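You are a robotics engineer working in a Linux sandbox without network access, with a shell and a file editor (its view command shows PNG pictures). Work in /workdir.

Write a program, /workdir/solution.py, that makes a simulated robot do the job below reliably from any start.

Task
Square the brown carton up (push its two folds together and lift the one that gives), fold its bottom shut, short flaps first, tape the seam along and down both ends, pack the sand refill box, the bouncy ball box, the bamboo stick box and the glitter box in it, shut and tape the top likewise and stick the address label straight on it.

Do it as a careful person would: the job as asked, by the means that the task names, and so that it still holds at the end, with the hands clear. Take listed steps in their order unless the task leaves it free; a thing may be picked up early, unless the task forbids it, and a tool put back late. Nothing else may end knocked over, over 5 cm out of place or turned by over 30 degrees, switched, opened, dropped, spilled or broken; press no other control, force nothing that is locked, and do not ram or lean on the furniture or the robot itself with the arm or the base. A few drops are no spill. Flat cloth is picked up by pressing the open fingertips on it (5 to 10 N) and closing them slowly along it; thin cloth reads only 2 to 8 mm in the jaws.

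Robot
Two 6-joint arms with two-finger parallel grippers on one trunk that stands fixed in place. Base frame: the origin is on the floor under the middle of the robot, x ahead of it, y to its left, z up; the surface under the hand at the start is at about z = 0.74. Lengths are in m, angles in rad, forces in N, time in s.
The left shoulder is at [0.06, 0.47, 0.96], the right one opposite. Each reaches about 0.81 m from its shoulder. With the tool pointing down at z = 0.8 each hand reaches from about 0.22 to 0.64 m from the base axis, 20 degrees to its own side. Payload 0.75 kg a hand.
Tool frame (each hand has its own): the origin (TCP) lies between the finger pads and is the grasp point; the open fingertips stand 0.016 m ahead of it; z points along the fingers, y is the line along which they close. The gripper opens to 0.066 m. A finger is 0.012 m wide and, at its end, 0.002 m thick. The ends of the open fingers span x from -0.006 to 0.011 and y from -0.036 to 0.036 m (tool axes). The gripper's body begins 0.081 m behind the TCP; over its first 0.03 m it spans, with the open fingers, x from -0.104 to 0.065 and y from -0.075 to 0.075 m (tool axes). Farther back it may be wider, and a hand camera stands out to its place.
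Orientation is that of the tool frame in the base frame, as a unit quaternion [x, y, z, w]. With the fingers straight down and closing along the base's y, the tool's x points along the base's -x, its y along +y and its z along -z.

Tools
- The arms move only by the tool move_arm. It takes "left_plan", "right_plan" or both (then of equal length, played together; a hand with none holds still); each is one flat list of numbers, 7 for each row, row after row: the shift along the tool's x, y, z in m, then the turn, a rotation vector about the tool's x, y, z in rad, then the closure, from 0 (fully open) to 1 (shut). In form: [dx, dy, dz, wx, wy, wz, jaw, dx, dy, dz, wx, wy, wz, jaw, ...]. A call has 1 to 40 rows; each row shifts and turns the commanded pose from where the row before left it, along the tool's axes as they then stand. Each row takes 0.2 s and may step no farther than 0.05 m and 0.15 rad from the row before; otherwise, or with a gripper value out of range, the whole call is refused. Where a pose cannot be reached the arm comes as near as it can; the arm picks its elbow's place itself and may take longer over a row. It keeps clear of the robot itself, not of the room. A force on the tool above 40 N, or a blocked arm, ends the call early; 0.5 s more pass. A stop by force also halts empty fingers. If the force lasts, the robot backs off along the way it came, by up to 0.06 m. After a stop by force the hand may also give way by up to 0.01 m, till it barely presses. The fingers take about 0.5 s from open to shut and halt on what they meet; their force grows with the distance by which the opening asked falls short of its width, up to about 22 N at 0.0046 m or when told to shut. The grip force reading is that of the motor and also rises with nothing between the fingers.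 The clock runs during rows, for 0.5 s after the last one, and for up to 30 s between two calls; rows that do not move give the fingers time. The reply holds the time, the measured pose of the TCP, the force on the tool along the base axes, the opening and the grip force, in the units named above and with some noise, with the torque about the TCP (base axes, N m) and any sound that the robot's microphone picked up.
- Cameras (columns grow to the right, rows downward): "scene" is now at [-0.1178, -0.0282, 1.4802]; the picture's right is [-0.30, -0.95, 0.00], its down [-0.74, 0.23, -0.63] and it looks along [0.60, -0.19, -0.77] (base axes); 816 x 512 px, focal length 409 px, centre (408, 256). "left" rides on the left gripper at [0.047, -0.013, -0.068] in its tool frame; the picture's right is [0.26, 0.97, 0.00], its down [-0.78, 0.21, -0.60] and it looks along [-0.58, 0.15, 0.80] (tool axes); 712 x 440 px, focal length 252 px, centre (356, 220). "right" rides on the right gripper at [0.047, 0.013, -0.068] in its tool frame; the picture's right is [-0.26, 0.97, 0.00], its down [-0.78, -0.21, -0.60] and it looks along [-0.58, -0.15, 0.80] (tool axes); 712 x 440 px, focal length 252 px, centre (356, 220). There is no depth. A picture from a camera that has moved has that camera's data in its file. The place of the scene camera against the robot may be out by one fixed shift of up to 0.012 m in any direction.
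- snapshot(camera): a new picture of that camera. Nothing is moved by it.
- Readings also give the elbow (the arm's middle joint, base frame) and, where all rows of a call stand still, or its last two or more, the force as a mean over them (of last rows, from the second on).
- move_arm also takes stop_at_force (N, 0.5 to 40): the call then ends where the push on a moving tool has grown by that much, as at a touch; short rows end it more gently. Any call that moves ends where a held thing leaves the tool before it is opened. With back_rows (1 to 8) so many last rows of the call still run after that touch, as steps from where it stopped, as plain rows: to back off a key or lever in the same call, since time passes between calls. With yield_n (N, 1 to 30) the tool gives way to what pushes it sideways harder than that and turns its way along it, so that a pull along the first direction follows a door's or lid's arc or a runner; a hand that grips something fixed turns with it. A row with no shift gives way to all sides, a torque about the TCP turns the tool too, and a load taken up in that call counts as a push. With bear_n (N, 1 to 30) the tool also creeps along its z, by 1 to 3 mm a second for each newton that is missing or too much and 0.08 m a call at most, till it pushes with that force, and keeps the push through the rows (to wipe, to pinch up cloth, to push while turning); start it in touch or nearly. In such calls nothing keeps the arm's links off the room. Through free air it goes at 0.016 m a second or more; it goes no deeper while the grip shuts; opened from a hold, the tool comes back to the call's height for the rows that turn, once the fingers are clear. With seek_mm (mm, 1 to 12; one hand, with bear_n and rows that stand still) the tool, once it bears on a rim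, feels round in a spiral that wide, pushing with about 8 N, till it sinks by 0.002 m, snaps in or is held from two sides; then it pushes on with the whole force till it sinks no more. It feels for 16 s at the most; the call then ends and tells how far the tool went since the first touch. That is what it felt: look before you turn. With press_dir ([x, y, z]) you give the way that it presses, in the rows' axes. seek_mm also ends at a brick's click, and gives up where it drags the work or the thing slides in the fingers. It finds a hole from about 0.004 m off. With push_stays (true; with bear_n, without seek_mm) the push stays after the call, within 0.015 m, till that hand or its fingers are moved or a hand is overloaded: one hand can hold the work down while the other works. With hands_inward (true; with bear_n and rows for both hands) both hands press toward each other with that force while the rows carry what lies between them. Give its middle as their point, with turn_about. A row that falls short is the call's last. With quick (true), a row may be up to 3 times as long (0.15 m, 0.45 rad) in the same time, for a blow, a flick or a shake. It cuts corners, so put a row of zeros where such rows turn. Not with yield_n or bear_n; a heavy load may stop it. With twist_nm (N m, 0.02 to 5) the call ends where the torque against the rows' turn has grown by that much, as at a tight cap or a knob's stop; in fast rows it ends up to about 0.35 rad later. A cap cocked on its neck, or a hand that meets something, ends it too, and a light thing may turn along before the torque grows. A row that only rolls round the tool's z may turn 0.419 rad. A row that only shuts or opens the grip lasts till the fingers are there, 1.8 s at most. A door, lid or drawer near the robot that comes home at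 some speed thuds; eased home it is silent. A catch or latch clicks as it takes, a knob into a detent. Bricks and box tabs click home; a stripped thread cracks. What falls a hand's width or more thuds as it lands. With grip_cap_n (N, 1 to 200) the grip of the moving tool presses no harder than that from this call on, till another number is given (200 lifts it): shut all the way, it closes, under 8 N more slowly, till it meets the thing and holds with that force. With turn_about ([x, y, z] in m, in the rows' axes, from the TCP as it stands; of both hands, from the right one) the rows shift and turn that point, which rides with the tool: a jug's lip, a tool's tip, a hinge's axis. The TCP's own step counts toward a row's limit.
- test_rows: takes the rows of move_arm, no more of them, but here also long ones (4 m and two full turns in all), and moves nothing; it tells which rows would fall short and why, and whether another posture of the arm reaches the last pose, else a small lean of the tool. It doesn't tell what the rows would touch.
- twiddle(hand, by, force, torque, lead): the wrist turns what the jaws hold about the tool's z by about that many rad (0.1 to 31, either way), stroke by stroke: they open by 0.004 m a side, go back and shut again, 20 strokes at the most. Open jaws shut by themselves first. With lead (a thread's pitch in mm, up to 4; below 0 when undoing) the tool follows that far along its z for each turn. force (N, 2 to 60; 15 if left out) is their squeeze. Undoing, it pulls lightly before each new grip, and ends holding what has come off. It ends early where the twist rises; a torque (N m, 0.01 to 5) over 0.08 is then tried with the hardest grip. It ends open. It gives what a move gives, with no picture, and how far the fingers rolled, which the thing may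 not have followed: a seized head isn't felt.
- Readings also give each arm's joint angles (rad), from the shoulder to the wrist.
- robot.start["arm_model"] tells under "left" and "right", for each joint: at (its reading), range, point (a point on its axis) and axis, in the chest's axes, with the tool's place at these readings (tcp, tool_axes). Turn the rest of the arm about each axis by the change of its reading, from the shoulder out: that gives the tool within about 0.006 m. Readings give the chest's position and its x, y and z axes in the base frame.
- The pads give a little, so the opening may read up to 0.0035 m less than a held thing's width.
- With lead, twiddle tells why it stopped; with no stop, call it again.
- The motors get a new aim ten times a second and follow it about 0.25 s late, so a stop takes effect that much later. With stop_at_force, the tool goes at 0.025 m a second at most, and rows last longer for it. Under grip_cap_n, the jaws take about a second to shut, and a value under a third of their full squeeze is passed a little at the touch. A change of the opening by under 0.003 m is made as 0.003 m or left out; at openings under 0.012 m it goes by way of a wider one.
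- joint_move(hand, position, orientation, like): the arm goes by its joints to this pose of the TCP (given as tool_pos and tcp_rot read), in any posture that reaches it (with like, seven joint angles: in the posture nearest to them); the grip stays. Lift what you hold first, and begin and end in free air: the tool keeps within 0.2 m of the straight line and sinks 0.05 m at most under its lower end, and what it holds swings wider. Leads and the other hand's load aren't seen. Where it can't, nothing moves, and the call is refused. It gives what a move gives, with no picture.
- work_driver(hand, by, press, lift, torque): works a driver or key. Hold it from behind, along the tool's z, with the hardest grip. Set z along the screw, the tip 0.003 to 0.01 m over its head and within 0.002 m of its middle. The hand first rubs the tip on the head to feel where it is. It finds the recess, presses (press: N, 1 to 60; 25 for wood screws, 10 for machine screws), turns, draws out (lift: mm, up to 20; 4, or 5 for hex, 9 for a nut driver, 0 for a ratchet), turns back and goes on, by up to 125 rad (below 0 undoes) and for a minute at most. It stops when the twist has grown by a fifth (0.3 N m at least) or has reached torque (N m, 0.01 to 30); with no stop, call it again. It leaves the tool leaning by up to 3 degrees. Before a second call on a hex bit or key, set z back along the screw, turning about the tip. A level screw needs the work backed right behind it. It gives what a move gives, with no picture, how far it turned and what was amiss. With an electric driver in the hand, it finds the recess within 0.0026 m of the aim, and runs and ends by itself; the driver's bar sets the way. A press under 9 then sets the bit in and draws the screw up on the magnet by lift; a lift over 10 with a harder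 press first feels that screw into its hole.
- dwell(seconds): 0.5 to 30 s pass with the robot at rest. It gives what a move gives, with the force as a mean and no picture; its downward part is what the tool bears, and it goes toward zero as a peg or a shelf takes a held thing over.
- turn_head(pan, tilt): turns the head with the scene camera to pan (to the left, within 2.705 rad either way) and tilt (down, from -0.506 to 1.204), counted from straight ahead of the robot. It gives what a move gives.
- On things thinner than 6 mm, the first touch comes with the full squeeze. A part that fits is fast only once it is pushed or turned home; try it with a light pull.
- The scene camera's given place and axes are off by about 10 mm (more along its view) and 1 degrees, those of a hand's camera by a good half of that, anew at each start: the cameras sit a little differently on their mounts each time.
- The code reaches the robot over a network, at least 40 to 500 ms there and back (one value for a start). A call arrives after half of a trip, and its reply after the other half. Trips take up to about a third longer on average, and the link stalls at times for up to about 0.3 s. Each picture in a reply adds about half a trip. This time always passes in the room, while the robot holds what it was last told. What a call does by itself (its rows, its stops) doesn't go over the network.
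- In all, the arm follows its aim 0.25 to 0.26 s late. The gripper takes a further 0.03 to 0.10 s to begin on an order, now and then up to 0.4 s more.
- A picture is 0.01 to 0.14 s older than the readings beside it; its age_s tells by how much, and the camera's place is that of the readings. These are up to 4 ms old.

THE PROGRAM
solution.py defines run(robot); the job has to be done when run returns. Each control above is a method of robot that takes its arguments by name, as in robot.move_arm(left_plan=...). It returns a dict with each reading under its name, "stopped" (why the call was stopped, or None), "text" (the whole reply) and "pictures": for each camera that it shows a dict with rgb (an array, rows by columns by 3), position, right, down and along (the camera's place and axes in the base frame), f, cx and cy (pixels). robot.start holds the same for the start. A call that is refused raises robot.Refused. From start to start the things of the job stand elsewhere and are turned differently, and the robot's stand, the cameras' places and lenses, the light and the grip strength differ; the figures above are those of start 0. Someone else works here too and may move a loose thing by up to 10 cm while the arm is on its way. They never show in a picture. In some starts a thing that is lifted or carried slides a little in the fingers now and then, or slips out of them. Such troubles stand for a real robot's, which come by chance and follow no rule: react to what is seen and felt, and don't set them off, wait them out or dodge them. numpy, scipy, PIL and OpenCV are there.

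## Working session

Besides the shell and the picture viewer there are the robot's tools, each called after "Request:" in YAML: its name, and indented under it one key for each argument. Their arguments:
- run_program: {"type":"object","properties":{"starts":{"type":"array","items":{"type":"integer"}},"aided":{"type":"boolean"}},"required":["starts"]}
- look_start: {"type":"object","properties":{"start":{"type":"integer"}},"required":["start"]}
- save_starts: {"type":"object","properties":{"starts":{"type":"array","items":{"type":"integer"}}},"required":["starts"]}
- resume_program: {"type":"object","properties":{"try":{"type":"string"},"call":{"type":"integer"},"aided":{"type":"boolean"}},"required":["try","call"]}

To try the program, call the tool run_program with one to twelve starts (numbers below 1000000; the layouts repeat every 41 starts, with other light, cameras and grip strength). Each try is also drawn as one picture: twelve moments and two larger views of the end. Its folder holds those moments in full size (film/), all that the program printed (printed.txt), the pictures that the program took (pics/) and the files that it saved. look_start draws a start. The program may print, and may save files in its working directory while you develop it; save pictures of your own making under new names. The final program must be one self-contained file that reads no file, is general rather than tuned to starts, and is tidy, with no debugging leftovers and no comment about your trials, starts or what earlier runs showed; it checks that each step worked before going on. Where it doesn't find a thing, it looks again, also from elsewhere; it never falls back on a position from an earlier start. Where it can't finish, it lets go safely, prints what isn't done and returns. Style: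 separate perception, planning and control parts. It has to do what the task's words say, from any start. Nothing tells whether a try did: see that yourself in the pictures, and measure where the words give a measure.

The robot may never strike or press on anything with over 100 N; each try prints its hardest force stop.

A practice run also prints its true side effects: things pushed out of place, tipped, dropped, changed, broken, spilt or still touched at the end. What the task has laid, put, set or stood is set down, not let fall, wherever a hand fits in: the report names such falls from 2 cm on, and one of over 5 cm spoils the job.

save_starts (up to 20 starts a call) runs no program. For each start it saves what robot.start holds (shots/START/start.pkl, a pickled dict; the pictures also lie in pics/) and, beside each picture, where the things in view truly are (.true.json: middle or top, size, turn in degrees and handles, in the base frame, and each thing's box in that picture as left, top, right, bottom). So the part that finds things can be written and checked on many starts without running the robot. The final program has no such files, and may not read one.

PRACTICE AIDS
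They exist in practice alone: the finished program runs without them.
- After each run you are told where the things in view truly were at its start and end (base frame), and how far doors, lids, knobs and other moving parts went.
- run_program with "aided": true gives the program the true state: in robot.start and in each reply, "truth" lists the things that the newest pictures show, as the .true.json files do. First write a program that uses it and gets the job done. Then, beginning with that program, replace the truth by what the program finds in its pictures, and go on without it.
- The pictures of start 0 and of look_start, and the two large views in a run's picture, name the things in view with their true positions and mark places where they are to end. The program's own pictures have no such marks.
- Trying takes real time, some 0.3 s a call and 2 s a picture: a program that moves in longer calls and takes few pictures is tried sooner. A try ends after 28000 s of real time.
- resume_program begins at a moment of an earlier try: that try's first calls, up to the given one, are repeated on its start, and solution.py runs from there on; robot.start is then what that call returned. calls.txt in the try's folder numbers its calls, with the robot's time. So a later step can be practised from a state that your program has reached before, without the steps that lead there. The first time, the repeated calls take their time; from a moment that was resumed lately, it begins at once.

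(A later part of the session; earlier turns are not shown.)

```bash
cd /workdir && cat src/plan.py src/ctl.py
```

```text
# -------------------------------------------------- planning: ways of the arms

HAND_BALLS = np.array(
    [[0, s * y, z, r] for s in (1, -1) for y, z, r in ((0.033, 0.012, 0.004), (0.04, -0.03, 0.018), (0.055, -0.10, 0.024))]
    + [[0, 0, 0.012, 0.004], [0, 0, -0.105, 0.03], [0, 0, -0.15, 0.036], [0, 0, -0.2, 0.042],
       [0.05, 0, -0.08, 0.018], [-0.05, 0, -0.105, 0.022], [-0.082, 0, -0.11, 0.028]])
FINGERTIPS, HAND_BODY = [0, 3, 6], [2, 5, 7, 8, 9, 10, 11, 12]
SINGULAR = 0.22
STIFFNESS = vec(200, 200, 300, 60, 60, 20)


def arm_balls(hand, q, load=None):
    """Balls (x, y, z, radius) that cover the hand, what it holds, and the forearm."""
    T, elbow, wrist, _ = chain(hand, q)
    own = HAND_BALLS if load is None else np.vstack([HAND_BALLS, load])
    forearm = [[*(wrist + (elbow - wrist) * s), 0.04] for s in (0.25, 0.5, 0.75, 1)]
    return np.vstack([np.column_stack([apply(T, own[:, :3]), own[:, 3]]), forearm])


def distances(balls, blocks):
    """The distance of each ball from the nearest obstacle."""
    local = balls[:, :3] @ blocks[:, :3, :3].transpose(0, 2, 1) + blocks[:, None, :3, 3]
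    out = np.abs(local) - blocks[:, None, 3, :3]
    return (np.linalg.norm(np.maximum(out, 0), axis=2) + np.minimum(out.max(axis=2), 0)).min(axis=0) - balls[:, 3]


def clearance(points, blocks):
    points = np.reshape(points, (-1, 3))
    return distances(np.column_stack([points, np.zeros(len(points))]), blocks).min()


def separation(a, b):
    return (np.linalg.norm(a[:, None, :3] - b[None, :, :3], axis=2) - a[:, None, 3] - b[None, :, 3]).min()


def ease(way):
    """How well postures keep from the joints' ends, the straight wrist and the stretched elbow: 1 is ample."""
    q = np.atleast_2d(way)
    return min((q - JOINT_LOW).min() / 0.2, (JOINT_HIGH - q).min() / 0.2, (np.abs(q[:, 4]).min() - 0.15) / 0.2,
               (q[:, 2].min() - 0.5) / 0.5)


def follow(hand, poses, q):
    """Joint angles along a close run of poses, beginning at q; None if the arm cannot follow."""
    way = [q]
    for T in poses:
        q = inverse(hand, T, way[-1])
        if q is None or np.abs(q - way[-1]).max() > 0.8 or q[4] * way[-1][4] < 0:
            return None
        way.append(q)
    return way


def rate(hand, poses, blocks):
    """Merit (1 is ample, 0 is just possible) and first joint angles of each posture that can follow the poses."""
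    if not all(postures(hand, T) for T in poses):
        return []
    run, found = through(poses, 0.04, 0.16), []
    for q in postures(hand, poses[0]):
        way = follow(hand, run, q)
        if way is not None:
            balls = np.array([arm_balls(hand, q) for q in way])
            balls[:, FINGERTIPS, 3] -= 0.012
            over_table = (balls[:, HAND_BODY, 2] - balls[:, HAND_BODY, 3]).min() - TABLE
            found.append((min(ease(way), distances(balls.reshape(-1, 4), blocks).min() / 0.02, over_table / 0.012, 1.0), way[0]))
    return found


def choose(hand, options, blocks, near=None):
    """The best of the options (key, poses), listed by preference, as (merit, key, first joint angles)."""
    best, best_worth = (-np.inf, None, None), -np.inf
    for i, (key, poses) in enumerate(options):
        handicap = 0.5 * i / max(len(options), 8)
        if 1 - handicap <= best_worth:
            break
        for merit, q in rate(hand, poses, blocks):
            detour = 0 if near is None else 0.02 * np.abs(q - near).sum() + 0.1 * (q[4] * near[4] < 0)
            worth = merit - handicap - detour - (merit <= 0)
            if worth > best_worth:
                best, best_worth = (merit, key, q), worth
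    return best


def between(corners, step=0.07):
    """Joint angles along straight lines in joint space."""
    return [corners[0]] + [a + (b - a) * s for a, b in zip(corners, corners[1:])
                           for s in np.linspace(0, 1, 2 + int(np.abs(b - a).max() / step))[1:]]


def free_way(hand, start, goal, blocks, other, load=None, wanted=0.025):
    """Corners of a joint path that keeps clear of the obstacles and of the other arm's balls."""
    def room(q):
        balls = arm_balls(hand, q, load)
        return min(distances(balls, blocks).min(), separation(balls, other) - 0.01)

    def raised(q, by):
        return np.clip(q + by * vec(0, -1, 0.25, 0, 0, 0), JOINT_LOW + 0.05, JOINT_HIGH - 0.05)

    def risen(q, by):
        if by == 0:
            return q
        way = follow(hand, steps(forward(hand, q), shifted(forward(hand, q), by * EZ)), q)
        return way[-1] if way and ease(way[-1]) > 0 else raised(q, 2.2 * by)

    ends = room(start), room(goal)
    best = (-np.inf, None)
    for a, b, c in sorted(product((0, 0.06, 0.14), (0, 0.06, 0.14), (0, 0.3, 0.7)), key=lambda k: np.dot(k, (1, 1, 0.4))):
        first, last = risen(start, a), risen(goal, b)
        middle = [raised((first + last) / 2, c)]
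        if start[4] * goal[4] < 0:
            middle = [np.r_[middle[0][:4], (SINGULAR + 0.05) * np.sign(q[4]), middle[0][5]] for q in (start, goal)]
        corners = [start, first, *middle, last, goal]
        way = np.array(between(corners))
        moved = [np.abs(way - q).max(axis=1) for q in (start, goal)]
        needed = np.minimum(wanted, np.minimum(ends[0] + 0.04 * moved[0], ends[1] + 0.04 * moved[1]) - 0.004)
        spare = min(room(q) - n for q, n in zip(way, needed))
        best = max(best, (spare, corners), key=lambda k: k[0])
        if spare >= 0:
            break
    if best[0] < -0.02:
        raise Trouble(f"there is no free way for the {hand} arm")
    return best[1]


def pushing(hand, q, point, force):
    """The aim with which a point of the tool, held up at posture q, pushes with a force."""
    T, elbow, wrist, joint_axes = chain(hand, q)
    levers = apply(T, point) - np.array([SHOULDER[hand]] * 2 + [elbow] + [wrist] * 3)
    return q + np.cross(joint_axes, levers) @ force / STIFFNESS


# ----------------------------------------------------------------- control

ROW_SHIFT, ROW_TURN, ROWS_PER_CALL = 0.048, 0.145, 40


def read_pose(reading, hand):
    return pose(reading[hand + "_tool_pos"], Rotation.from_quat(reading[hand + "_tcp_rot"]).as_matrix())


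class Arm:
    """One arm: its calibration, and the lead that its commands need to make up for joint friction."""

    def __init__(self, hand, reading):
        self.hand = hand
        self.offset = np.zeros(6)
        self.command = read_pose(reading, hand)
        self.aim = joints_of(reading, hand)
        self.side = np.zeros(6)
        self.bias = np.zeros(6)
        self.load = None
        self.jaw = 0.0 if reading[hand + "_opening"] > 0.06 else 1.0

    def lag(self, q, side):
        """Reading minus command of each joint when it has last moved to the given side."""
        T, elbow, wrist, _ = chain(self.hand, q)
        out = rot_z(q[0])[:, 0]
        moment = 9.81 * out @ (0.775 * elbow + 1.125 * wrist + 0.07 * T[:3, 2] - 1.9 * SHOULDER[self.hand])
        rising = vec(-3.5, -18 + 1.2 * moment, -10, -1, 0, -4)
        falling = vec(2.5, 4.3 * moment - 1, 4.5, 7, 9, 3.5)
        return 0.0005 * ((1 + side) * rising + (1 - side) * falling) + self.bias

    def lead(self, q):
        """The pose to command so that the joints truly come to q."""
        self.side = np.clip(self.side + (q - self.aim) / 0.002, -1, 1)
        self.aim = q
        return forward(self.hand, q - self.offset - self.lag(q, self.side))


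class Rig:
    """Both arms, moved by true poses in the base frame."""

    def __init__(self, robot):
        self.robot = robot
        self.reading = robot.start if "left_tool_pos" in robot.start else robot.dwell(seconds=0.5)
        self.arms = {h: Arm(h, self.reading) for h in HANDS}
        self.sounds = ""

    def joints(self, hand):
        return joints_of(self.reading, hand) + self.arms[hand].offset

    def pose(self, hand):
        """Where the tool truly is."""
        q = joints_of(self.reading, hand)
        return read_pose(self.reading, hand) @ inv(forward(hand, q)) @ forward(hand, self.joints(hand))

    def aim(self, hand):
        """Where the tool was last sent."""
        return forward(hand, self.arms[hand].aim)

    def force(self, hand):
        return np.array(self.reading[hand + "_force"])

    def opening(self, hand):
        return self.reading[hand + "_opening"]

    def heard(self, sound):
        """Whether the sound was heard since this was last asked."""
        found, self.sounds = sound in self.sounds, ""
        return found

    def wait(self, seconds):
        self.reading = self.robot.dwell(seconds=seconds)

    def set_offset(self, hand, offset):
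        arm = self.arms[hand]
        arm.aim, arm.offset = arm.aim + offset - arm.offset, np.array(offset)

    def solve(self, hand, poses):
        """Joint angles along a run of poses."""
        q, out = self.arms[hand].aim, []
        for T in poses:
            q = inverse(hand, T, q, margin=0.0)
            if q is None:
                raise Trouble(f"the {hand} hand cannot reach {np.round(T[:3, 3], 2)}")
            out.append(q)
        return out

    def sweep(self, hand, *goals):
        """Joint angles along straight lines in joint space through the goals."""
        q, out = self.arms[hand].aim, []
        for goal in goals:
            if np.abs(goal - q).max() < 1e-4 and out:
                continue
            fine = [forward(hand, q + (goal - q) * s) for s in np.linspace(0, 1, 13)]
            widest = np.max([gap(A, B) for A, B in zip(fine, fine[1:])], axis=0) * 12
            n = int(np.ceil(max(widest[0] / 0.042, widest[1] / 0.135, np.abs(goal - q).max() / 0.2, 1)))
            out += [q + (goal - q) * (i + 1) / n for i in range(n)]
            q = goal
        return out

    def play(self, left=None, right=None, **options):
        """Run joint paths, both together. Returns why the run was stopped, or None."""
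        paths = {h: list(p) for h, p in zip(HANDS, (left, right)) if p is not None}
        n = max(map(len, paths.values()))
        last, rows = {h: self.arms[h].command for h in paths}, []
        for i in range(n):
            goal = {h: self.arms[h].lead(p[min(i, len(p) - 1)]) for h, p in paths.items()}
            parts = max(len(steps(last[h], goal[h], ROW_SHIFT, ROW_TURN)) for h in paths)
            rows += [{h: blend(last[h], goal[h], (k + 1) / parts) for h in paths} for k in range(parts)]
            last = goal
        for i in range(0, len(rows), ROWS_PER_CALL):
            stopped = self._call(rows[i:i + ROWS_PER_CALL], options)
            if stopped:
                return stopped
        return None

    def _call(self, rows, options):
        plans, began = {}, {h: self.arms[h].command for h in rows[0]}
        for hand in began:
            arm, plan = self.arms[hand], []
            for row in rows:
                step = inv(arm.command) @ row[hand]
                plan += [*step[:3, 3], *turn_of(step[:3, :3]), arm.jaw]
                arm.command = row[hand]
            plans[hand + "_plan"] = [float(v) for v in plan]
        self.reading = self.robot.move_arm(**plans, **options)
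        self.sounds += "".join(line for line in self.reading["text"].splitlines() if "heard" in line)
        stopped = self.reading["stopped"]
        behind = np.max([gap(read_pose(self.reading, h), self.arms[h].command) for h in began], axis=0)
        if not stopped and (behind[0] > 0.07 or behind[1] > 0.25):
            stopped = "the arm fell short"
        if stopped:
            for hand in began:
                self._resume(hand, [began[hand]] + [row[hand] for row in rows], "row's line" in stopped)
        return stopped

    def _resume(self, hand, way, on_the_way):
        """Take up the command where a stop has left it."""
        arm, at = self.arms[hand], read_pose(self.reading, hand)
        arm.command = at
        if on_the_way:
            fine = [blend(A, B, s) for A, B in zip(way, way[1:]) for s in np.linspace(0, 1, 11)]
            arm.command = min(fine, key=lambda T: np.dot(gap(T, at), (1, 0.05)))
        arm.aim, arm.side = self.joints(hand), np.zeros(6)

    def go(self, left=None, right=None, shift=0.03, angle=0.12, **options):
        """Move in straight lines to a pose, or through a list of poses; both hands keep in step."""
        runs = {h: [self.aim(h)] + (T if isinstance(T, list) else [T]) for h, T in zip(HANDS, (left, right)) if T is not None}
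        poses = {h: [] for h in runs}
        for i in range(1, min(map(len, runs.values()))):
            n = max(len(steps(run[i - 1], run[i], shift, angle)) for run in runs.values())
            for h, run in runs.items():
                poses[h] += [blend(run[i - 1], run[i], (k + 1) / n) for k in range(n)]
        return self.play(**{h: self.solve(h, run) for h, run in poses.items()}, **options)

    def travel(self, blocks, left=None, right=None):
        """Take the arms to the given joint angles by ways that keep clear of the obstacles and of each other."""
        now, failure = {h: self.arms[h].aim for h in HANDS}, None
        goals = {h: q for h, q in zip(HANDS, (left, right)) if q is not None and np.abs(q - now[h]).max() > 1e-3}
        for order in (list(goals), list(goals)[::-1]):
            stand, ways = dict(now), {}
            try:
                for hand in order:
                    other = HANDS[hand == "left"]
                    ways[hand] = free_way(hand, now[hand], goals[hand], blocks,
                                          arm_balls(other, stand[other], self.arms[other].load), self.arms[hand].load)
                    stand[hand] = goals[hand]
                break
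            except Trouble as why:
                ways, failure = None, why
        if ways is None:
            raise failure
        if len(ways) == 2 and all(now[h][4] * goals[h][4] > 0 for h in HANDS):
            paths = {h: self.sweep(h, *ways[h][1:]) for h in HANDS}
            together = [[arm_balls(h, paths[h][min(i, len(paths[h]) - 1)], self.arms[h].load) for h in HANDS]
                        for i in range(max(map(len, paths.values())))]
            if min(separation(*pair) for pair in together) > min(0.03, separation(*together[-1]) - 0.005):
                return self._unhindered(self.play(**paths))
        for hand, corners in ways.items():
            if corners[0][4] * corners[-1][4] < 0:
                self._unhindered(self.play(**{hand: self.sweep(hand, *corners[1:3])}))
                self.jump(hand, corners[3])
                corners = corners[3:]
            self._unhindered(self.play(**{hand: self.sweep(hand, *corners[1:])}))

    @staticmethod
    def _unhindered(stopped):
        if stopped:
            raise Trouble("an arm was stopped on its way")

    def begin(self, blocks, work_blocks, options, goals):
        """Choose each hand's best option (key, poses), travel to its first pose and return the keys.

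        `goals` holds joint angles for a hand that has no options.
        """
        keys, goals = {}, dict(goals)
        for hand, own in options.items():
            merit, keys[hand], goals[hand] = choose(hand, own, work_blocks, self.arms[hand].aim)
            if merit <= -0.25:
                raise Trouble(f"the {hand} hand cannot work at {np.round(own[0][1][-1][:3, 3], 2)}")
        self.travel(blocks, **goals)
        return keys

    def press(self, hand, poses, point, force):
        """Follow a close run of poses while a point of the tool pushes with a force."""
        return self.play(**{hand: [pushing(hand, q, point, force) for q in self.solve(hand, poses)]})

    def jump(self, hand, q):
        """Let the robot take the arm by its joints to q, also into another posture."""
        arm = self.arms[hand]
        before, T = (arm.aim, arm.side), arm.lead(q)
        like = np.insert((q - arm.offset) * JOINT_SIGN[hand], 2, 0.0)
        try:
            self.reading = self.robot.joint_move(hand=hand, position=T[:3, 3].tolist(), like=like.tolist(),
                                                 orientation=Rotation.from_matrix(T[:3, :3]).as_quat().tolist())
        except self.robot.Refused as why:
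            arm.aim, arm.side = before
            raise Trouble(f"the {hand} arm cannot change its posture: {why}")
        arm.command = T

    def settle(self, *hands, within=0.0015, tries=2):
        """In free air, bring the hands onto their aims and learn what the joints lag."""
        for _ in range(tries):
            paths = {}
            for hand in hands:
                arm, q = self.arms[hand], self.joints(hand)
                if np.dot(gap(self.pose(hand), self.aim(hand)), (1, 0.05)) > within:
                    miss = arm.aim - q
                    arm.bias = np.clip(arm.bias - 0.7 * miss * (np.abs(arm.side) > 0.9), -0.012, 0.012)
                    arm.side = np.where(np.abs(miss) > 0.0015, np.sign(miss), arm.side)
                    paths[hand] = [arm.aim]
            if not paths:
                return
            self.play(**paths)

    def grip(self, left=None, right=None, **options):
        """Set the fingers' opening in m and wait for them."""
        paths = {}
        for hand, width in zip(HANDS, (left, right)):
            if width is not None:
                self.set_jaw(hand, width)
                paths[hand] = [self.arms[hand].aim] * 2
        return self.play(**paths, **options)

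    def set_jaw(self, hand, width):
        """Set the fingers' opening in m for the next move."""
        self.arms[hand].jaw = float(np.clip(1 - width / JAW_SPAN, 0, 1))
```

```bash
cd /workdir && cat src/ways.py
```

```text
# ------------------------------------------------ planning: poses of the hands

PARKING = [level(x, y, STAND, 0) for x, y in product((-0.017, 0.081), (-0.055, 0.035))]
STACKS = [(SAND, 1), (BALL, -1), (BAMBOO, 1), (GLITTER, -1)]
WALL = LONG + BOARD
OVER_BENT = 133
SQUEEZING_PLACE, SHUTTING_PLACE = level(0.385, -0.08, TABLE, 0), level(0.39, -0.11, TABLE, rad(133))
PACKING_PLACE, LABELLING_PLACE = level(0.38, -0.085, TABLE, rad(105)), level(0.37, -0.16, TABLE, rad(125))
EDGE_ENDS = [np.arange(8) ^ bit for bit in (1, 2, 4)]


def aside(q):
    """A posture out of the way and out of the picture, with the wrist much as it is at q."""
    return vec(0, -0.45, 2.15, q[3], np.sign(q[4]) * np.clip(abs(q[4]), 0.5, 1.3), q[5])


def at(p, R, point=(0, 0, TIP)):
    """The tool pose that puts a point of the tool, by default between the fingertips, at p."""
    return pose(np.asarray(p, float) - R @ point, R)


def leaning(toward, tilt, camera):
    """Axes of a tool that points down but for a lean, with its camera facing a given way."""
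    z = -EZ * np.cos(rad(tilt)) - unit(toward) * np.sin(rad(tilt))
    return axes(z, cross(z, camera))


def lifted(T, by):
    return shifted(T, by * EZ)


def backed(T, by):
    return T @ pose((0, 0, -by))


def best_merit(hand, poses, blocks):
    return max((merit for merit, _ in rate(hand, poses, blocks)), default=-1.0)


def survey_postures(hand, middle, blocks, q, count=6):
    """Postures, as unlike as can be, from which the hand's camera looks at its side of the things."""
    found, target = [], vec(middle[0], max(middle[1] + 0.07, 0) if hand == "left" else middle[1] - 0.03, TABLE)
    for azimuth, tilt, roll in product(rad(np.arange(0, 360, 45)), (12, 35, 52), rad(np.arange(0, 360, 40))):
        T = at(target, leaning(rot_z(azimuth) @ EX, tilt, rot_z(roll) @ EX), (-0.06, 0, 0.19))
        found += [p for p in postures(hand, T) if p[4] * q[4] > 0 and ease(p) > 0.7 and np.abs(p[[3, 5]]).max() < 2
                  and distances(arm_balls(hand, p), blocks).min() > 0.04]
    chosen, way = [], [q]
    for _ in range(min(count, len(found))):
        chosen.append(max(found, key=lambda p: min(np.linalg.norm((p - c) * (2, 2, 2, 1, 1.5, 0.6)) for c in chosen or [q])))
    while chosen:
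        way.append(chosen.pop(int(np.argmin([np.abs(c - way[-1]).max() for c in chosen]))))
    return way[1:]


def balls_in_hand(held, balls):
    return np.column_stack([apply(inv(held), balls[:, :3]), balls[:, 3]])


def box_balls(box):
    return np.array([[x * box.size[0] / 4, 0, 0, 0.022] for x in (-1, 1)])


def box_grips(box, leans, rolls=(0,)):
    """Grips across a box's width: the tool's pose on the lying box, and on the box once the pads have aligned it."""
    spot = vec(0, 0, box.size[2] / 2 - 0.018)
    for roll, lean, half in product(rolls, leans, (0, np.pi)):
        R = leaning(EX, lean, EX)
        yield at(spot, rot_z(half) @ rot_x(rad(roll)) @ R), at(spot, R)


def plan_transfer(box, hands, grips, spots, pick_blocks, place_blocks):
    """The best way to take a box to one of the spots, as (merit, hand, grip, held, spot)."""
    best, best_worth = None, -np.inf
    for i, ((grip, held), hand) in enumerate(product(grips, hands)):
        if 1 - 0.02 * i <= best_worth:
            break
        taken = box.frame @ grip
        merit = best_merit(hand, [lifted(taken, 0.07), taken], pick_blocks)
        for spot in spots:
            if merit - 0.02 * i > best_worth:
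                put = lifted(spot, box.size[2] / 2) @ held
                both = min(merit, best_merit(hand, [lifted(put, 0.08), put], place_blocks))
                if both - 0.02 * i > best_worth:
                    best, best_worth = (both, hand, grip, held, spot), both - 0.02 * i
    return best


def nudge_runs(box, shift):
    """Options for pressing shut fingers on a box and sliding it."""
    top = apply(box.frame, (0, 0, box.size[2] / 2))
    for tilt, azimuth, camera in product((30, 50, 10), rad((180, 135, 225)), (1, -1)):
        toward = rot_z(azimuth) @ EX
        first = at(top, leaning(toward, tilt, -camera * toward))
        yield [first] + steps(first, shifted(first, shift), 0.01), [backed(first, 0.04), first, shifted(first, shift)]


def nudge_merit(room, name, grips, spots, shift):
    """How well a box can be slid by `shift` and then be taken."""
    box = room.boxes[name]
    way = [Box(shifted(box.frame, s * shift), box.size) for s in np.linspace(0.25, 1, 6)]
    outline = np.vstack([(b.corners() + b.corners()[k] * s) / (1 + s) for b in way for k in EDGE_ENDS for s in (0, 1)])
    merit = min(clearance(outline, room.blocks(name, "table")) / 0.005, room.inside_table(way[-1].corners()) / 0.01)
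    if merit > 0:
        merit = min(merit, plan_transfer(way[-1], HANDS, grips, spots, room.blocks(name, "table"), room.blocks(name))[0])
    return merit


def flat_outline(ground):
    s = np.linspace(-1, 1, 15)[:, None]
    rim = np.vstack([sign * e + s * f for sign in (1, -1) for e, f in ((EX, EY), (EY, EX))])
    return apply(ground, rim * (HIGH + FLAP, LONG + WIDE + BOARD, 0) + (0, -WIDE, 0.005))


def drag_runs(way):
    """Options for pressing open fingers on the flat carton and sliding it along a close run of places."""
    for tilt, toward, yaw in product((0, 25), (1, -1), (0, np.pi, np.pi / 2, -np.pi / 2)):
        if tilt or toward > 0:
            press = at((0, -0.09, 2 * BOARD), rot_z(yaw) @ leaning(toward * EX, tilt, EX))
            run = [ground @ press for ground in way]
            yield run, [lifted(run[0], 0.05), *run[::3], run[-1], lifted(run[-1], 0.05)]


def poke(ground, hand, y, z, tilt=17):
    """Open fingertips against a fold of the lying carton."""
    out = SIDE[hand] * EY
    if hand == "left":
        return ground @ at((0, y + 0.0115, z), leaning(out, tilt, out), (0.006, 0, TIP))
    return ground @ at((0, y, z), leaning(out, tilt, out), (-0.006, 0, TIP))


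def bend(ground, skew, out=0.0):
    """The right hand at the upper right fold of the lying carton, opened by `skew` degrees."""
    s = rad(skew)
    return poke(ground, "right", -WALL - 2 * WIDE * np.cos(s) - out, 2 * WIDE * np.sin(s) - 0.0105)


def squeeze_runs(ground):
    left, right = partial(poke, ground, "left"), partial(poke, ground, "right")
    return ([left(0.113, 0.06), left(0.111, 0), left(0.1, 0, 40), left(0.13, 0.03, 35)],
            [right(-0.26, 0.06), right(-0.256, 0.005), right(-0.21, 0.005), bend(ground, 40), bend(ground, 80)])


def rolled(ground, skew):
    """Bent beyond square, the lying carton is rolled up onto its lower right fold: its ground then, and the roll."""
    roll = np.interp(skew, (92, OVER_BENT), (0, 24))
    return ground @ pose(-WALL * EY, rot_x(rad(roll))) @ pose(WALL * EY), roll


def bending(ground, skew, out=0.0):
    """Both hands on the end walls of the lying carton, beside the folds that they push together."""
    (frame, roll), s = rolled(ground, skew), rad(skew)
    spot = vec(0, LONG, BOARD) + 0.022 * vec(0, -np.cos(s), np.sin(s)) + (BOARD + max(out, -0.003)) * vec(0, np.sin(s), np.cos(s))
    tilt = np.interp(skew - roll, (30, 92, 109), (17, 44, 57)) + roll
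    return frame @ at(spot, leaning(EY, tilt, EY), (-0.006, 0, TIP)), bend(ground, skew - roll, out)


def bending_runs(ground, skew):
    return list(map(list, zip(bending(ground, skew, 0.03), *(bending(ground, s) for s in (skew, 92, OVER_BENT)))))


def carton_room(carton, blocks):
    corners = carton.panels()
    return clearance([corners + s * (corners[:, k] - corners) for s in (0.25, 0.5, 0.75, 1) for k in EDGE_ENDS], blocks)


def squeeze_merit(room, ground):
    """How well the flat carton can be squared up and stood up where it lies."""
    blocks, outline = room.blocks("carton", "table"), flat_outline(ground)
    merit = min(clearance(outline, blocks) / 0.015, 2 + room.inside_table(outline) / 0.03)
    for skew in (35, 65, 92, 110, OVER_BENT):
        if merit > 0:
            merit = min(merit, carton_room(Carton.lying_on(rolled(ground, skew)[0], rad(skew)), blocks) / 0.015)
    for hand, run in zip(HANDS * 2, list(squeeze_runs(ground)) + bending_runs(ground, 30)):
        if merit > 0:
            merit = min(merit, best_merit(hand, run, blocks))
    if merit > 0.25:
        for hand, options in standing_up(Carton.lying_on(ground, np.pi / 2), SHUTTING_PLACE).items():
            merit = min(merit, 0.2 + choose(hand, options, blocks)[0])
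    return merit


def best_place(merit_of, places, enough=0.7):
    """The first of the places that is good enough, or else the best."""
    best = (-np.inf, None)
    for place in places:
        best = max(best, (merit_of(place), place), key=lambda k: k[0])
        if best[0] >= enough:
            break
    return best


def places_round(place, z, spans):
    """Level frames at height z round a preferred one, the nearest first."""
    grid = sorted(product((0, 1, -1, 2, -2), repeat=3), key=lambda k: np.dot(k, k))
    return [level(place[0, 3] + i * spans[0], place[1, 3] + j * spans[1], z, yaw_of(place) + rad(k * spans[2])) for i, j, k in grid]


def drag_way(room, start, goal):
    """Places through which the flat carton passes the other things with the most room."""
    blocks = room.blocks("carton", "table")

    def room_along(grounds):
        return min(clearance(flat_outline(ground), blocks) for ground in through(grounds, 0.02, 0.1))

    ways = [[start, goal]]
    for s, dx, dy in product((0.5, 0.15, 0.85), (0, -0.03, -0.06), (0, 0.04, -0.04, 0.08)):
        ways.append([start, shifted(pose(blend(start, goal, 0.5)[:3, 3], blend(start, goal, s)[:3, :3]), (dx, dy, 0)), goal])
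    enough = min(0.01, clearance(flat_outline(start), blocks) - 0.002)
    return best_place(room_along, ways, enough)[1]


class Clamp:
    """One hand's part in carrying the carton between open fingertips on its end walls.

    The way lists (carton, share of the way that is done). `roll` turns the hand about the carton's length, away from
    its +z end, and `leans` tilt it toward that side, from the start to the end.
    """

    SQUEEZE = {"left": 0.005, "right": 0.014}

    def __init__(self, hand, way, height, roll, flip, *leans):
        up = rot_x(rad(roll)) @ EZ

        def hold(carton, share, out):
            b, s = rad(np.interp(share, np.linspace(0, 1, len(leans)), leans)), SIDE[hand]
            wall = carton.frame @ pose((s * LONG, 0, height), rot_z(carton.skew - np.pi / 2))
            R = axes(-s * EX * np.cos(b) - up * np.sin(b), flip * cross(EX, up))
            return wall @ at((s * (BOARD + max(out, 0) + 0.006 * abs(np.sin(b))), 0, 0), R), s * min(out, 0) * carton.frame[:3, 0]

        self.before = [shifted(*hold(*way[0], out)) for out in (0.032, 0.012)]
        self.run = [shifted(*hold(*stage, -self.SQUEEZE[hand])) for stage in way]
        self.after = [shifted(*hold(*way[-1], out)) for out in (0.012, 0.035)]

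    def option(self):
        return self, [self.before[0], *self.run[::2], self.after[1]]


def clamps(way, height, left, right):
    """Each hand's options for a carry; `left` and `right` list (roll, flip, leans)."""
    return {hand: [Clamp(hand, way, height, *kind).option() for kind in kinds] for hand, kinds in zip(HANDS, (left, right))}


def staged(frames, skews):
    """A close run through four frames, each with the share that is done of the way from the second to the third."""
    rise, cross_over, sink = (steps(A, B, 0.02, 0.08) for A, B in zip(frames, frames[1:]))
    way = ([(T, 0) for T in frames[:1] + rise] + [(T, (i + 1) / len(cross_over)) for i, T in enumerate(cross_over)]
           + [(T, 1) for T in sink])
    return [(Carton(T, np.interp(share, (0, 1), skews)), share) for T, share in way]


def standing_up(carton, place):
    frame, goal = carton.frame, level(*place[:2, 3], ON_FLAPS + 0.001, yaw_of(place))
    way = staged([frame, lifted(frame, ON_FLAPS + 0.031 - frame[2, 3]), lifted(goal, 0.03), goal], (carton.skew, np.pi / 2))
    return clamps(way, 0, [(50, 1, 26, 24, 40), (50, 1, 46, 46, 52), (230, 1, -28, -20, -46)],
                  [(-50, 1, -40, 40, 40), (-50, 1, -52, 40, 40), (130, 1, 46, -8, -32)])


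def turning_over(carton, place):
    depth = 0.033
    first, last = carton.frame @ pose((0, 0, -depth)), level(*place[:2, 3], ON_BOTTOM + depth + 0.002, yaw_of(place))
    way = []
    for s in np.linspace(0, 1, 45):
        share = np.clip((s - 0.15) / 0.7, 0, 1)
        axis = blend(first, last, share)
        axis[2, 3] = np.interp(s, (0, 0.15, 0.4, 0.6, 0.85, 1),
                               (first[2, 3], first[2, 3] + 0.04, 0.905, 0.905, last[2, 3] + 0.04, last[2, 3]))
        way.append((Carton(axis @ pose(R=rot_x(-np.pi * np.clip((s - 0.1) / 0.8, 0, 1))) @ pose((0, 0, depth))), share))
    return clamps(way, -depth, [(0, 1, 34, 6, -28), (0, 1, 34, 30, -38), (0, 1, 46, 14, -32)], [(0, 1, 46, 38, -24), (0, 1, 40, 25, -30)])


LEVEL_CLAMPS = [(0, flip, lean) for lean, flip in product((45, 35, 55), (1, -1))]


def sliding(carton, place, height):
    frame, goal = carton.frame, level(*place[:2, 3], carton.frame[2, 3], yaw_of(place))
    way = staged([frame, lifted(frame, 0.003), lifted(goal, 0.003), goal], (carton.skew, np.pi / 2))
    return clamps(way, height, LEVEL_CLAMPS, LEVEL_CLAMPS)


def shearing(carton, place, beyond, rows):
    """Skew the standing carton beyond square, keep it so for some rows, and set it square at the place."""
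    def at_skew(frame, skew):
        return Carton(lifted(frame, 0.003) @ pose(R=rot_z(-0.6 * (skew - np.pi / 2))), skew)

    bent = at_skew(place, np.pi / 2 + beyond)
    keys = [carton, Carton(lifted(carton.frame, 0.003), carton.skew), bent, at_skew(place, np.pi / 2), Carton(place)]
    way = [carton]
    for a, b in zip(keys, keys[1:]):
        n = max(len(steps(a.frame, b.frame, 0.02, 0.08)), int(np.ceil(abs(b.skew - a.skew) / 0.1)))
        way += [Carton(blend(a.frame, b.frame, s), a.skew + s * (b.skew - a.skew)) for s in np.arange(1, n + 1) / n]
        way += [b] * rows * (b is bent)
    return clamps([(stage, 0) for stage in way], 0, LEVEL_CLAMPS, LEVEL_CLAMPS)


def on_flap(out, half, drop, angle, radius, off):
    """A point beside a flap folded by `angle`: `radius` from its hinge and `off` outside it (rim frame)."""
    f = rad(angle)
    return out * (half - radius * np.sin(f) + off * np.cos(f)) + EZ * (radius * np.cos(f) + off * np.sin(f) - drop)


def push_short(rim, hand, angle):
    out = SIDE[hand] * EX
    radius = np.interp(angle, (0, 50, 90, 110), (0.047, 0.04, 0.034, 0.03))
    return rim @ at(on_flap(out, LONG, BOARD, angle, radius, 0.0075), leaning(out, 35, -out))


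def hold_shorts(rim, yaw, angle):
    """The right hand with one open fingertip on its short flap and the other over the far one."""
    p = on_flap(-EX, LONG, BOARD, angle, 0.06, 0.002) + 0.04 * EY
    return rim @ at(p, leaning(EY, 3, rot_z(rad(yaw)) @ -EY), (0, 0.035, TIP))


def press_short(rim, angle, y=-0.04):
    """The left hand, open round the far long flap, with its inner fingertip on its short flap."""
    return rim @ at(on_flap(EX, LONG, BOARD, angle, 0.038, 0.009) + (y - 0.033) * EY, leaning(EX, 65, EX))


def on_far_hinge(rim, angle):
    return rim @ pose((0, -WIDE - BOARD / 2, 0), rot_x(-rad(angle)))


def pinch_far(rim, angle):
    """The left hand on the near end of the far long flap."""
    return on_far_hinge(rim, angle) @ pose((0.078, 0, 0.047), leaning(EX, 68, EX))


def push_near(rim, yaw, angle):
    """The right hand on the outside of the near long flap."""
    p = on_flap(EY, WIDE + BOARD / 2, 0, angle, 0.055 - 0.0001 * angle, 0.008) - 0.02 * EX
    return rim @ at(p, leaning((-0.8, 1, 0), 36, rot_z(rad(yaw)) @ -EY))


def spread_far(rim, angle):
    """The left hand on the upper edge of the far long flap."""
    return on_far_hinge(rim, angle) @ at((0.03, 0, 0.049), leaning(EX, 55, EX))


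def spread_near(rim, angle):
    """The right hand's shut fingers on the inside of the near long flap."""
    p = on_flap(EY, WIDE + BOARD / 2, 0, angle, 0.052, -0.005) + (-0.035, 0.00028 * max(0, -angle), 0)
    return rim @ at(p, leaning((-1, -0.7, 0), 38, EX))


def spreading_runs(rim, far_angle=0):
    far, own = partial(spread_far, rim), partial(spread_near, rim)
    return ([backed(far(far_angle), 0.07), far(far_angle), far(-53), backed(far(-25), 0.07)],
            [lifted(own(35), 0.06), own(35), own(-60)])


def hold_longs(rim, z, x=0.06, y=0.0):
    return rim @ at((x, y, z), leaning(EX, 66, EX))


def hold_beside_seam(rim, z):
    toward = vec(0.5, -1, 0)
    return rim @ at((0.016, -0.054, z), leaning(toward, 52, -toward))


TAPE_DOWN, ON_WALL, ON_TOP = -0.047, WALL + ROLLER_RADIUS, BOARD / 2 + ROLLER_RADIUS
TAPE_KEYS = [(-0.15, -0.03, -55), (-ON_WALL, TAPE_DOWN, -55), (-ON_WALL, 0.012, -52), (-0.09, ON_TOP, 0), (0.02, ON_TOP, 10),
             (0.095, ON_TOP, 22), (0.128, 0.012, 62), (ON_WALL, TAPE_DOWN, 62), (0.15, TAPE_DOWN, 40), (0.17, 0.08, 30)]


def gun_at(rim, x, z, pitch, y=0.0):
    """The gun's frame with its roller at (x, y, z) over the seam, tipped along the seam by `pitch`."""
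    c, s = np.cos(rad(pitch)), np.sin(rad(pitch))
    ahead, side = -EZ * c - EX * s, EZ * s - EX * c
    return rim @ at((x, y, z), np.column_stack([ahead, side, cross(ahead, side)]), ROLLER)


def standing_merit(room, place, runs):
    """How well the carton stands at a place, and the hands can make the runs (hand, poses) there."""
    blocks, corners = room.blocks("carton", "gun"), apply(place, CORNERS * (WALL, WIDE + BOARD, HIGH))
    merit = min(1.7 + room.inside_table(corners) / 0.03, clearance(corners, room.blocks("carton", "table")) / 0.02)
    for hand, poses in runs:
        if merit > 0:
            merit = min(merit, best_merit(hand, poses, blocks))
    return merit


def shutting_merit(room, place):
    rim = lifted(place, HIGH)
    runs = [("right", [gun_at(rim, *key) @ GUN_GRIP for key in TAPE_KEYS]),
            ("left", [hold_beside_seam(rim, 0)]), ("left", [hold_longs(rim, 0)]),
            ("left", [press_short(rim, 35), press_short(rim, 106)] + [pinch_far(rim, angle) for angle in (-25, 25, 68)])]
    runs += [(hand, [push_short(rim, hand, angle) for angle in (-25, 60, 125)]) for hand in HANDS]
    return standing_merit(room, place, runs)


def packing_merit(room, place):
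    rim = lifted(place, HIGH)
    merit = standing_merit(room, place, list(zip(HANDS, spreading_runs(rim))))
    if merit > 0:
        for hand, options in turning_over(room.carton, place).items():
            merit = min(merit, choose(hand, options, room.blocks("carton"))[0])
    return merit


def pinching(yaw, pitch, flip):
    """Axes of a tool that points along x, but for its yaw and its pitch, with one finger over the other."""
    return rot_z(rad(yaw)) @ axes((np.cos(rad(pitch)), 0, -np.sin(rad(pitch))), flip * EZ)


def peeling_run(feeder, yaw, pitch, flip):
    """From before the label's overhanging end, onto it, and away with it."""
    keys = ((-0.035, 0.012), (-0.015, 0), (0.013, 0), (-0.02, 0.015), (-0.07, 0.05), (-0.09, 0.11))
    return [feeder @ at((x - LABEL_HALF[0], 0, z), pinching(yaw, pitch, flip)) for x, z in keys]


def laying_run(rim, yaw, flip):
    """The hand that lays the label along the seam, its free end first."""
    keys = ((0.03, 0.12, 15), (0.03, 0.07, 15), (0.042, 0.04, 22), (0.05, 0.02, 30), (0.053, 0.009, 35))
    return [rim @ at((x, 0, z), pinching(180 + yaw, pitch, flip)) for x, z, pitch in keys]


LABEL_PINCHES = list(product((0, -20, 20, -40, -55), (25, 32), (1, -1)))


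def peeling_options(room, rim):
    blocks = room.blocks("carton")
    return [(kind, peeling_run(room.feeder, *kind)) for kind in LABEL_PINCHES
            if best_merit("left", laying_run(rim, kind[0], kind[2]), blocks) > 0.25]


def labelling_merit(room, place):
    merit = standing_merit(room, place, [("right", [dab(lifted(place, HIGH), x, 0) for x in (-0.09, 0.06)])])
    if merit > 0:
        blocks = np.vstack([room.blocks("carton", "feeder"), [Carton(place, flaps=np.full((2, 4), 90)).block()]])
        merit = min(merit, choose("left", peeling_options(room, lifted(place, HIGH)), blocks)[0])
    return merit


def dab(rim, x, z):
    return rim @ at((x, 0, z), leaning(-EX, 25, EX))
```

```bash
cd /workdir && sed -n 1,300p src/job.py
```

```text
# --------------------------------------------------------------- the job

def near(A, B, distance=0.02, angle=0.2):
    d, a = gap(A, B)
    return d < distance and a < angle


class Job:
    def __init__(self, robot):
        self.rig, self.room = Rig(robot), Room()
        self.eyes = Eyes(robot, self.rig, self.room)
        self.gun_home, self.gun_grip, self.floors = None, GUN_GRIP, {1: 0.0, -1: 0.0}

    def steps(self):
        return [("look round", self.look_round), ("make room", self.park_boxes), ("square the carton up", self.square_up),
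                ("stand the carton up", self.stand_up), ("fold the bottom's short flaps", self.fold_short_flaps),
                ("fold the bottom's long flaps", self.fold_long_flaps), ("tape the bottom", self.tape),
                ("turn the carton over", self.turn_over), ("spread the top flaps", self.spread_flaps),
                ("pack the boxes", self.pack), ("set the carton for shutting", self.set_for_shutting),
                ("fold the top's short flaps", self.fold_short_flaps), ("fold the top's long flaps", self.fold_long_flaps),
                ("tape the top", self.tape), ("stick the label on", self.label), ("take the hands away", self.stand_back)]

    # moving up to the work

    def stand_back(self):
        self.rig.travel(self.room.blocks(), **{hand: aside(self.rig.arms[hand].aim) for hand in HANDS})

    def reach(self, touching, stay=False, **options):
        """Go to the best of each hand's options; a hand without any stands back, unless it is to stay."""
        rest = {} if stay else {hand: aside(self.rig.arms[hand].aim) for hand in HANDS if hand not in options}
        return self.rig.begin(self.room.blocks(), self.room.blocks(*touching), options, rest)

    def reach_carton(self, options_for, touching=("carton",)):
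        """Bring the hands before the carton as it is now. Returns the carton and the keys of the chosen options."""
        for _ in range(4):
            planned = self.room.carton
            keys = self.reach(touching, **options_for(planned))
            carton = self.eyes.carton()
            if near(carton.frame, planned.frame):
                return carton, keys
        raise Trouble("the carton does not keep its place")

    def reach_runs(self, runs_for, touching=("carton",)):
        def options_for(carton):
            return {hand: [(None, run)] for hand, run in zip(HANDS, runs_for(carton)) if run}
        return self.reach_carton(options_for, touching)[0]

    def look_round(self):
        self.eyes.survey(self.stand_back)

    # the boxes

    def move_box(self, name, hands, grips_of, spots, touching=(), rise=0.08):
        """Carry a box to one of the spots and set it down; True if it was held all the way."""
        rig, room = self.rig, self.room
        for _ in range(5):
            box = room.boxes[name]
            merit, hand, grip, held, spot = plan_transfer(box, hands, list(grips_of(box)), spots,
                                                          room.blocks(name, "table"), room.blocks(name, *touching))
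            if merit <= 0.1:
                self.nudge_box(name, list(grips_of(box)), spots)
                continue
            rig.set_jaw(hand, JAW_SPAN)
            self.reach((name, "table"), **{hand: [(None, [lifted(box.frame @ grip, 0.06), box.frame @ grip])]})
            seen = self.eyes.box(name)
            if near(seen.frame, box.frame):
                break
        else:
            raise Trouble(f"the {name} does not keep its place")
        taken = seen.frame @ grip
        rig.go(**{hand: lifted(taken, 0.026)})
        rig.settle(hand)
        rig.go(**{hand: taken}, shift=0.015)
        rig.grip(**{hand: 0})
        rig.go(**{hand: lifted(taken, 0.06)})

        def holding():
            return abs(rig.opening(hand) - box.size[1]) < 0.008

        put = lifted(spot, box.size[2] / 2) @ held
        try:
            if holding():
                del room.boxes[name]
                rig.arms[hand].load = balls_in_hand(held, box_balls(box))
                self.reach(touching, stay=True, **{hand: [(None, [lifted(put, rise), put])]})
                rig.go(**{hand: lifted(put, 0.015)})
                rig.settle(hand)
        except Trouble:
            if holding():
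                raise
        finally:
            room.boxes[name] = box
        carried = holding()
        if carried:
            rig.go(**{hand: lifted(put, 0.001)}, shift=0.007)
            room.boxes[name] = Box(put @ inv(held), box.size)
            rig.grip(**{hand: box.size[1] + 0.012})
            rig.go(**{hand: lifted(put, rise)})
        rig.arms[hand].load = None
        return carried

    def nudge_box(self, name, grips, spots):
        """Slide a box with the fingertips to where it can be gripped."""
        rig, room, box = self.rig, self.room, self.room.boxes[name]
        shifts = sorted((vec(x, y, 0) for x, y in product((-0.03, -0.06, -0.09, 0), (0, 0.04, -0.04, 0.08, -0.08))), key=np.linalg.norm)
        merit, shift = best_place(partial(nudge_merit, room, name, grips, spots), shifts[1:], 0.6)
        if merit <= 0.1:
            raise Trouble(f"the {name} is out of reach")
        options = list(nudge_runs(box, shift))
        hand = max(HANDS, key=lambda h: choose(h, options, room.blocks(name))[0])
        rig.set_jaw(hand, 0)
        run = self.reach((name,), **{hand: options})[hand]
        if near(self.eyes.box(name).frame, box.frame, 0.008):
            rig.go(**{hand: backed(run[0], 0.008)})
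            rig.settle(hand)
            rig.press(hand, run[:1] * 2 + run, vec(0, 0, TIP), -6 * EZ)
            rig.go(**{hand: [lifted(run[-1], 0.012), lifted(run[-1], 0.06)]})
            room.boxes[name] = Box(shifted(box.frame, shift), box.size)
            self.eyes.box(name)

    def park_boxes(self):
        """Set the boxes on the robot's stand, out of the carton's way."""
        room, grips_of = self.room, partial(box_grips, leans=(0, 15, -15, 30, -30), rolls=(0, 14, -14))
        for _ in range(10):
            waiting = [name for name, box in room.boxes.items() if box.frame[2, 3] < STAND]
            if not waiting:
                return
            free = sorted(PARKING, key=lambda spot: any(gap(spot, box.frame)[0] < 0.07 for box in room.boxes.values()))
            spots = [free[0], free[0] @ level(0, 0, 0, np.pi)]
            name = max(waiting, key=lambda n: plan_transfer(room.boxes[n], HANDS, list(grips_of(room.boxes[n])), spots,
                                                            room.blocks(n, "table"), room.blocks(n))[0])
            if not self.move_box(name, HANDS, grips_of, spots, rise=0.05):
                self.stand_back()
                self.eyes.box(name)
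        raise Trouble("the boxes cannot be held")

    def pack(self):
        room, floors = self.room, self.floors
        for name, end in [stack for stack in STACKS if stack[0] in room.boxes]:
            for _ in range(4):
                spot = room.carton.frame @ level(end * 0.046, 0, 2 * BOARD - HIGH + floors[end], np.pi * (end < 0))
                grips_of = lambda box: box_grips(box, leans=(-14,))
                if self.move_box(name, ("right",), grips_of, [spot], ("carton", "table", *BOX_SIZES), rise=0.16 - floors[end]):
                    break
                self.stand_back()
                self.eyes.box(name)
            else:
                raise Trouble(f"the {name} cannot be held")
            floors[end] += room.boxes.pop(name).size[2]
            self.eyes.carton()

    # squaring up

    def place_flat(self):
        """Slide the flat carton to where both hands can get at its folds."""
        rig, room = self.rig, self.room
        merit_of = partial(squeeze_merit, room)
        if merit_of(room.carton.ground()) >= 0.35:
            return
        best, goal = best_place(merit_of, places_round(SQUEEZING_PLACE, TABLE, (0.02, 0.025, 8)), 0.65)
        for _ in range(7):
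            start = room.carton.ground()
            if merit_of(start) >= min(0.35, best - 0.15):
                return
            way, blocks = [start] + through(drag_way(room, start, goal), 0.02, 0.08), room.blocks("carton", "table")
            parts = [(hand, list(drag_runs(way[:max(2, int(share * len(way)))]))) for share in (1, 0.6, 0.3) for hand in HANDS[::-1]]
            hand, options = best_place(lambda part: choose(*part, blocks)[0], parts, 0.4)[1]
            rig.set_jaw(hand, JAW_SPAN)
            run = self.reach(("carton", "table"), **{hand: options})[hand]
            if not near(self.eyes.carton().ground(), start):
                continue
            rig.go(**{hand: lifted(run[0], 0.008)})
            rig.press(hand, run[:1] * 2 + run, vec(0, 0, TIP), -9 * EZ)
            rig.go(**{hand: [lifted(run[-1], 0.012), lifted(run[-1], 0.07)]})
            room.carton = Carton.lying_on(run[-1] @ inv(run[0]) @ start, room.carton.skew)
            self.eyes.carton()

    def squeeze(self, higher):
        """Push the folds together and lift the right one."""
        rig = self.rig
        rig.set_jaw("left", JAW_SPAN)
        rig.set_jaw("right", JAW_SPAN)
        ground = self.reach_runs(lambda c: squeeze_runs(c.ground()), ("carton", "table")).ground()
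        left, right = partial(poke, ground, "left"), partial(poke, ground, "right")

        def tips():
            return [apply(inv(ground) @ rig.pose(hand), (-0.006, 0, TIP)) for hand in HANDS]

        rig.go(left=left(0.11, 0.012), right=right(-0.254, 0.016))
        rig.settle(*HANDS)
        rig.go(left=left(0.11, -0.006), right=right(-0.254, -0.003), shift=0.006)
        low, high = tips()[0][2] - 0.0055, tips()[1][2] + 0.005 + higher
        rig.go(left=left(0.11, low), right=right(-0.254, high))
        rig.settle("right", within=0.001)
        for k in range(7):
            y = -0.212 + 0.006 * k
            rig.go(left=left(0.102 - 0.002 * k, low), right=right(y, high), shift=0.008)
            if max(np.linalg.norm(rig.force(hand)) for hand in HANDS) > 27:
                break
        began = tips()[1][1]

        def rising(skew, share):
            return right(began + 2 * WIDE * (1 - np.cos(rad(skew))) + share * (y - began),
                         high + 2 * WIDE * np.sin(rad(skew)) - 0.005)

        rig.go(right=[rising(*k) for k in ((4, 1), (8, 1), (14, 0.95), (22, 0.85), (30, 0.7))], shift=0.004)
        stop = tips()[0][1]
        if self.eyes.carton(skews=rad((2, 18, 32, 46)).tolist()).skew < rad(15):
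            rig.go(left=left(stop + 0.02, 0.04), right=right(-0.26, 0.08))
            return
        ground = ground @ pose((0, stop - WALL, 0))
        for skew in (48, 60, 70, 78):
            rig.go(left=poke(ground, "left", WALL - 0.004, low - 0.001, 17 + 0.46 * (skew - 30)),
                   right=bend(ground, skew, -0.009), shift=0.012)
        rig.go(right=[bend(ground, 60, 0.005), bend(ground, 45, 0.02)])
        rig.go(left=poke(ground, "left", WALL + 0.025, 0.03, 35))
        self.eyes.carton(skews=rad((2, 18, 32, 46)).tolist())

    def bend_over(self, seconds):
        """Bend the carton beyond square, so that it springs back to square."""
        rig = self.rig
        rig.set_jaw("left", JAW_SPAN)
        rig.set_jaw("right", JAW_SPAN)
        carton = self.reach_runs(lambda c: bending_runs(c.ground(), deg(c.skew)), ("carton", "table"))
        ground, skew = carton.ground(), deg(carton.skew)

        def move(stages, shift):
            rig.go(*map(list, zip(*(bending(ground, *stage) for stage in stages))), shift=shift)

        move([(skew, 0.012)], 0.02)
        rig.settle(*HANDS)
        move([(skew, -0.002)] + [(s, -0.008) for s in np.linspace(skew + 5, OVER_BENT, 14)], 0.012)
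        rig.wait(seconds)
        move([(s, -0.005) for s in (123, 113, 103, 92)] + [(88, 0.012), (85, 0.03)], 0.012)
        self.room.carton = Carton.lying_on(ground, rad(88))
        self.eyes.carton(skews=rad((40, 72, 88, 104)).tolist())

    def square_up(self):
        for higher in (0, -0.002, 0.002, -0.001, 0.001):
            if self.room.carton.skew > rad(12):
                break
            self.place_flat()
            self.squeeze(higher)
        for seconds in (18, 15, 30):
            if not rad(12) < self.room.carton.skew < rad(81):
                break
            self.bend_over(seconds)
        if self.room.carton.skew < rad(74):
            raise Trouble("the carton does not come square")

    # carrying the carton

    def carry(self, clamps_for):
        rig = self.rig
        rig.set_jaw("left", JAW_SPAN)
        rig.set_jaw("right", JAW_SPAN)
        planned = {}

        def options_for(carton):
            planned.update(clamps_for(carton))
            return planned

        carton, keys = self.reach_carton(options_for, ("carton", "table"))
        fresh = clamps_for(carton)
        left, right = (fresh[h][[key for key, _ in planned[h]].index(keys[h])][0] for h in HANDS)
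        rig.go(left=left.before[1], right=right.before[1])
        rig.settle(*HANDS)
        rig.go(left=left.run[0], right=right.run[0], shift=0.006)
        rig.go(left=left.run[1:], right=right.run[1:], shift=0.03, angle=0.14)
        rig.go(left=left.after[0], right=right.after[0], shift=0.008)
        rig.go(left=left.after[1], right=right.after[1])

    def shutting_place(self, height):
        merit, place = best_place(partial(shutting_merit, self.room), places_round(SHUTTING_PLACE, height, (0.012, 0.02, 4)))
        if merit <= 0:
            raise Trouble("there is no place at which to shut the carton")
        return place

    def stand_up(self):
        place = self.shutting_place(ON_FLAPS)
        self.carry(partial(standing_up, place=place))
        self.room.carton = Carton(place)
        if not near(self.eyes.carton().frame, place, 0.04, 0.3):
            raise Trouble("the carton does not stand")
        for _ in range(3):
            off = np.pi / 2 - self.room.carton.skew
            if abs(off) < rad(6):
                return
            self.carry(partial(shearing, place=place, beyond=np.sign(off) * rad(25) + 0.8 * off, rows=25))
            self.room.carton = Carton(place)
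            self.eyes.carton()

    def turn_over(self):
        merit, place = best_place(partial(packing_merit, self.room), places_round(PACKING_PLACE, ON_BOTTOM, (0.012, 0.02, 6)), 0.5)
        if merit <= 0:
            raise Trouble("there is no place at which to pack the carton")
        self.carry(partial(turning_over, place=place))
        self.room.carton = Carton(place, flaps=[[0] * 4, [90] * 4])
```

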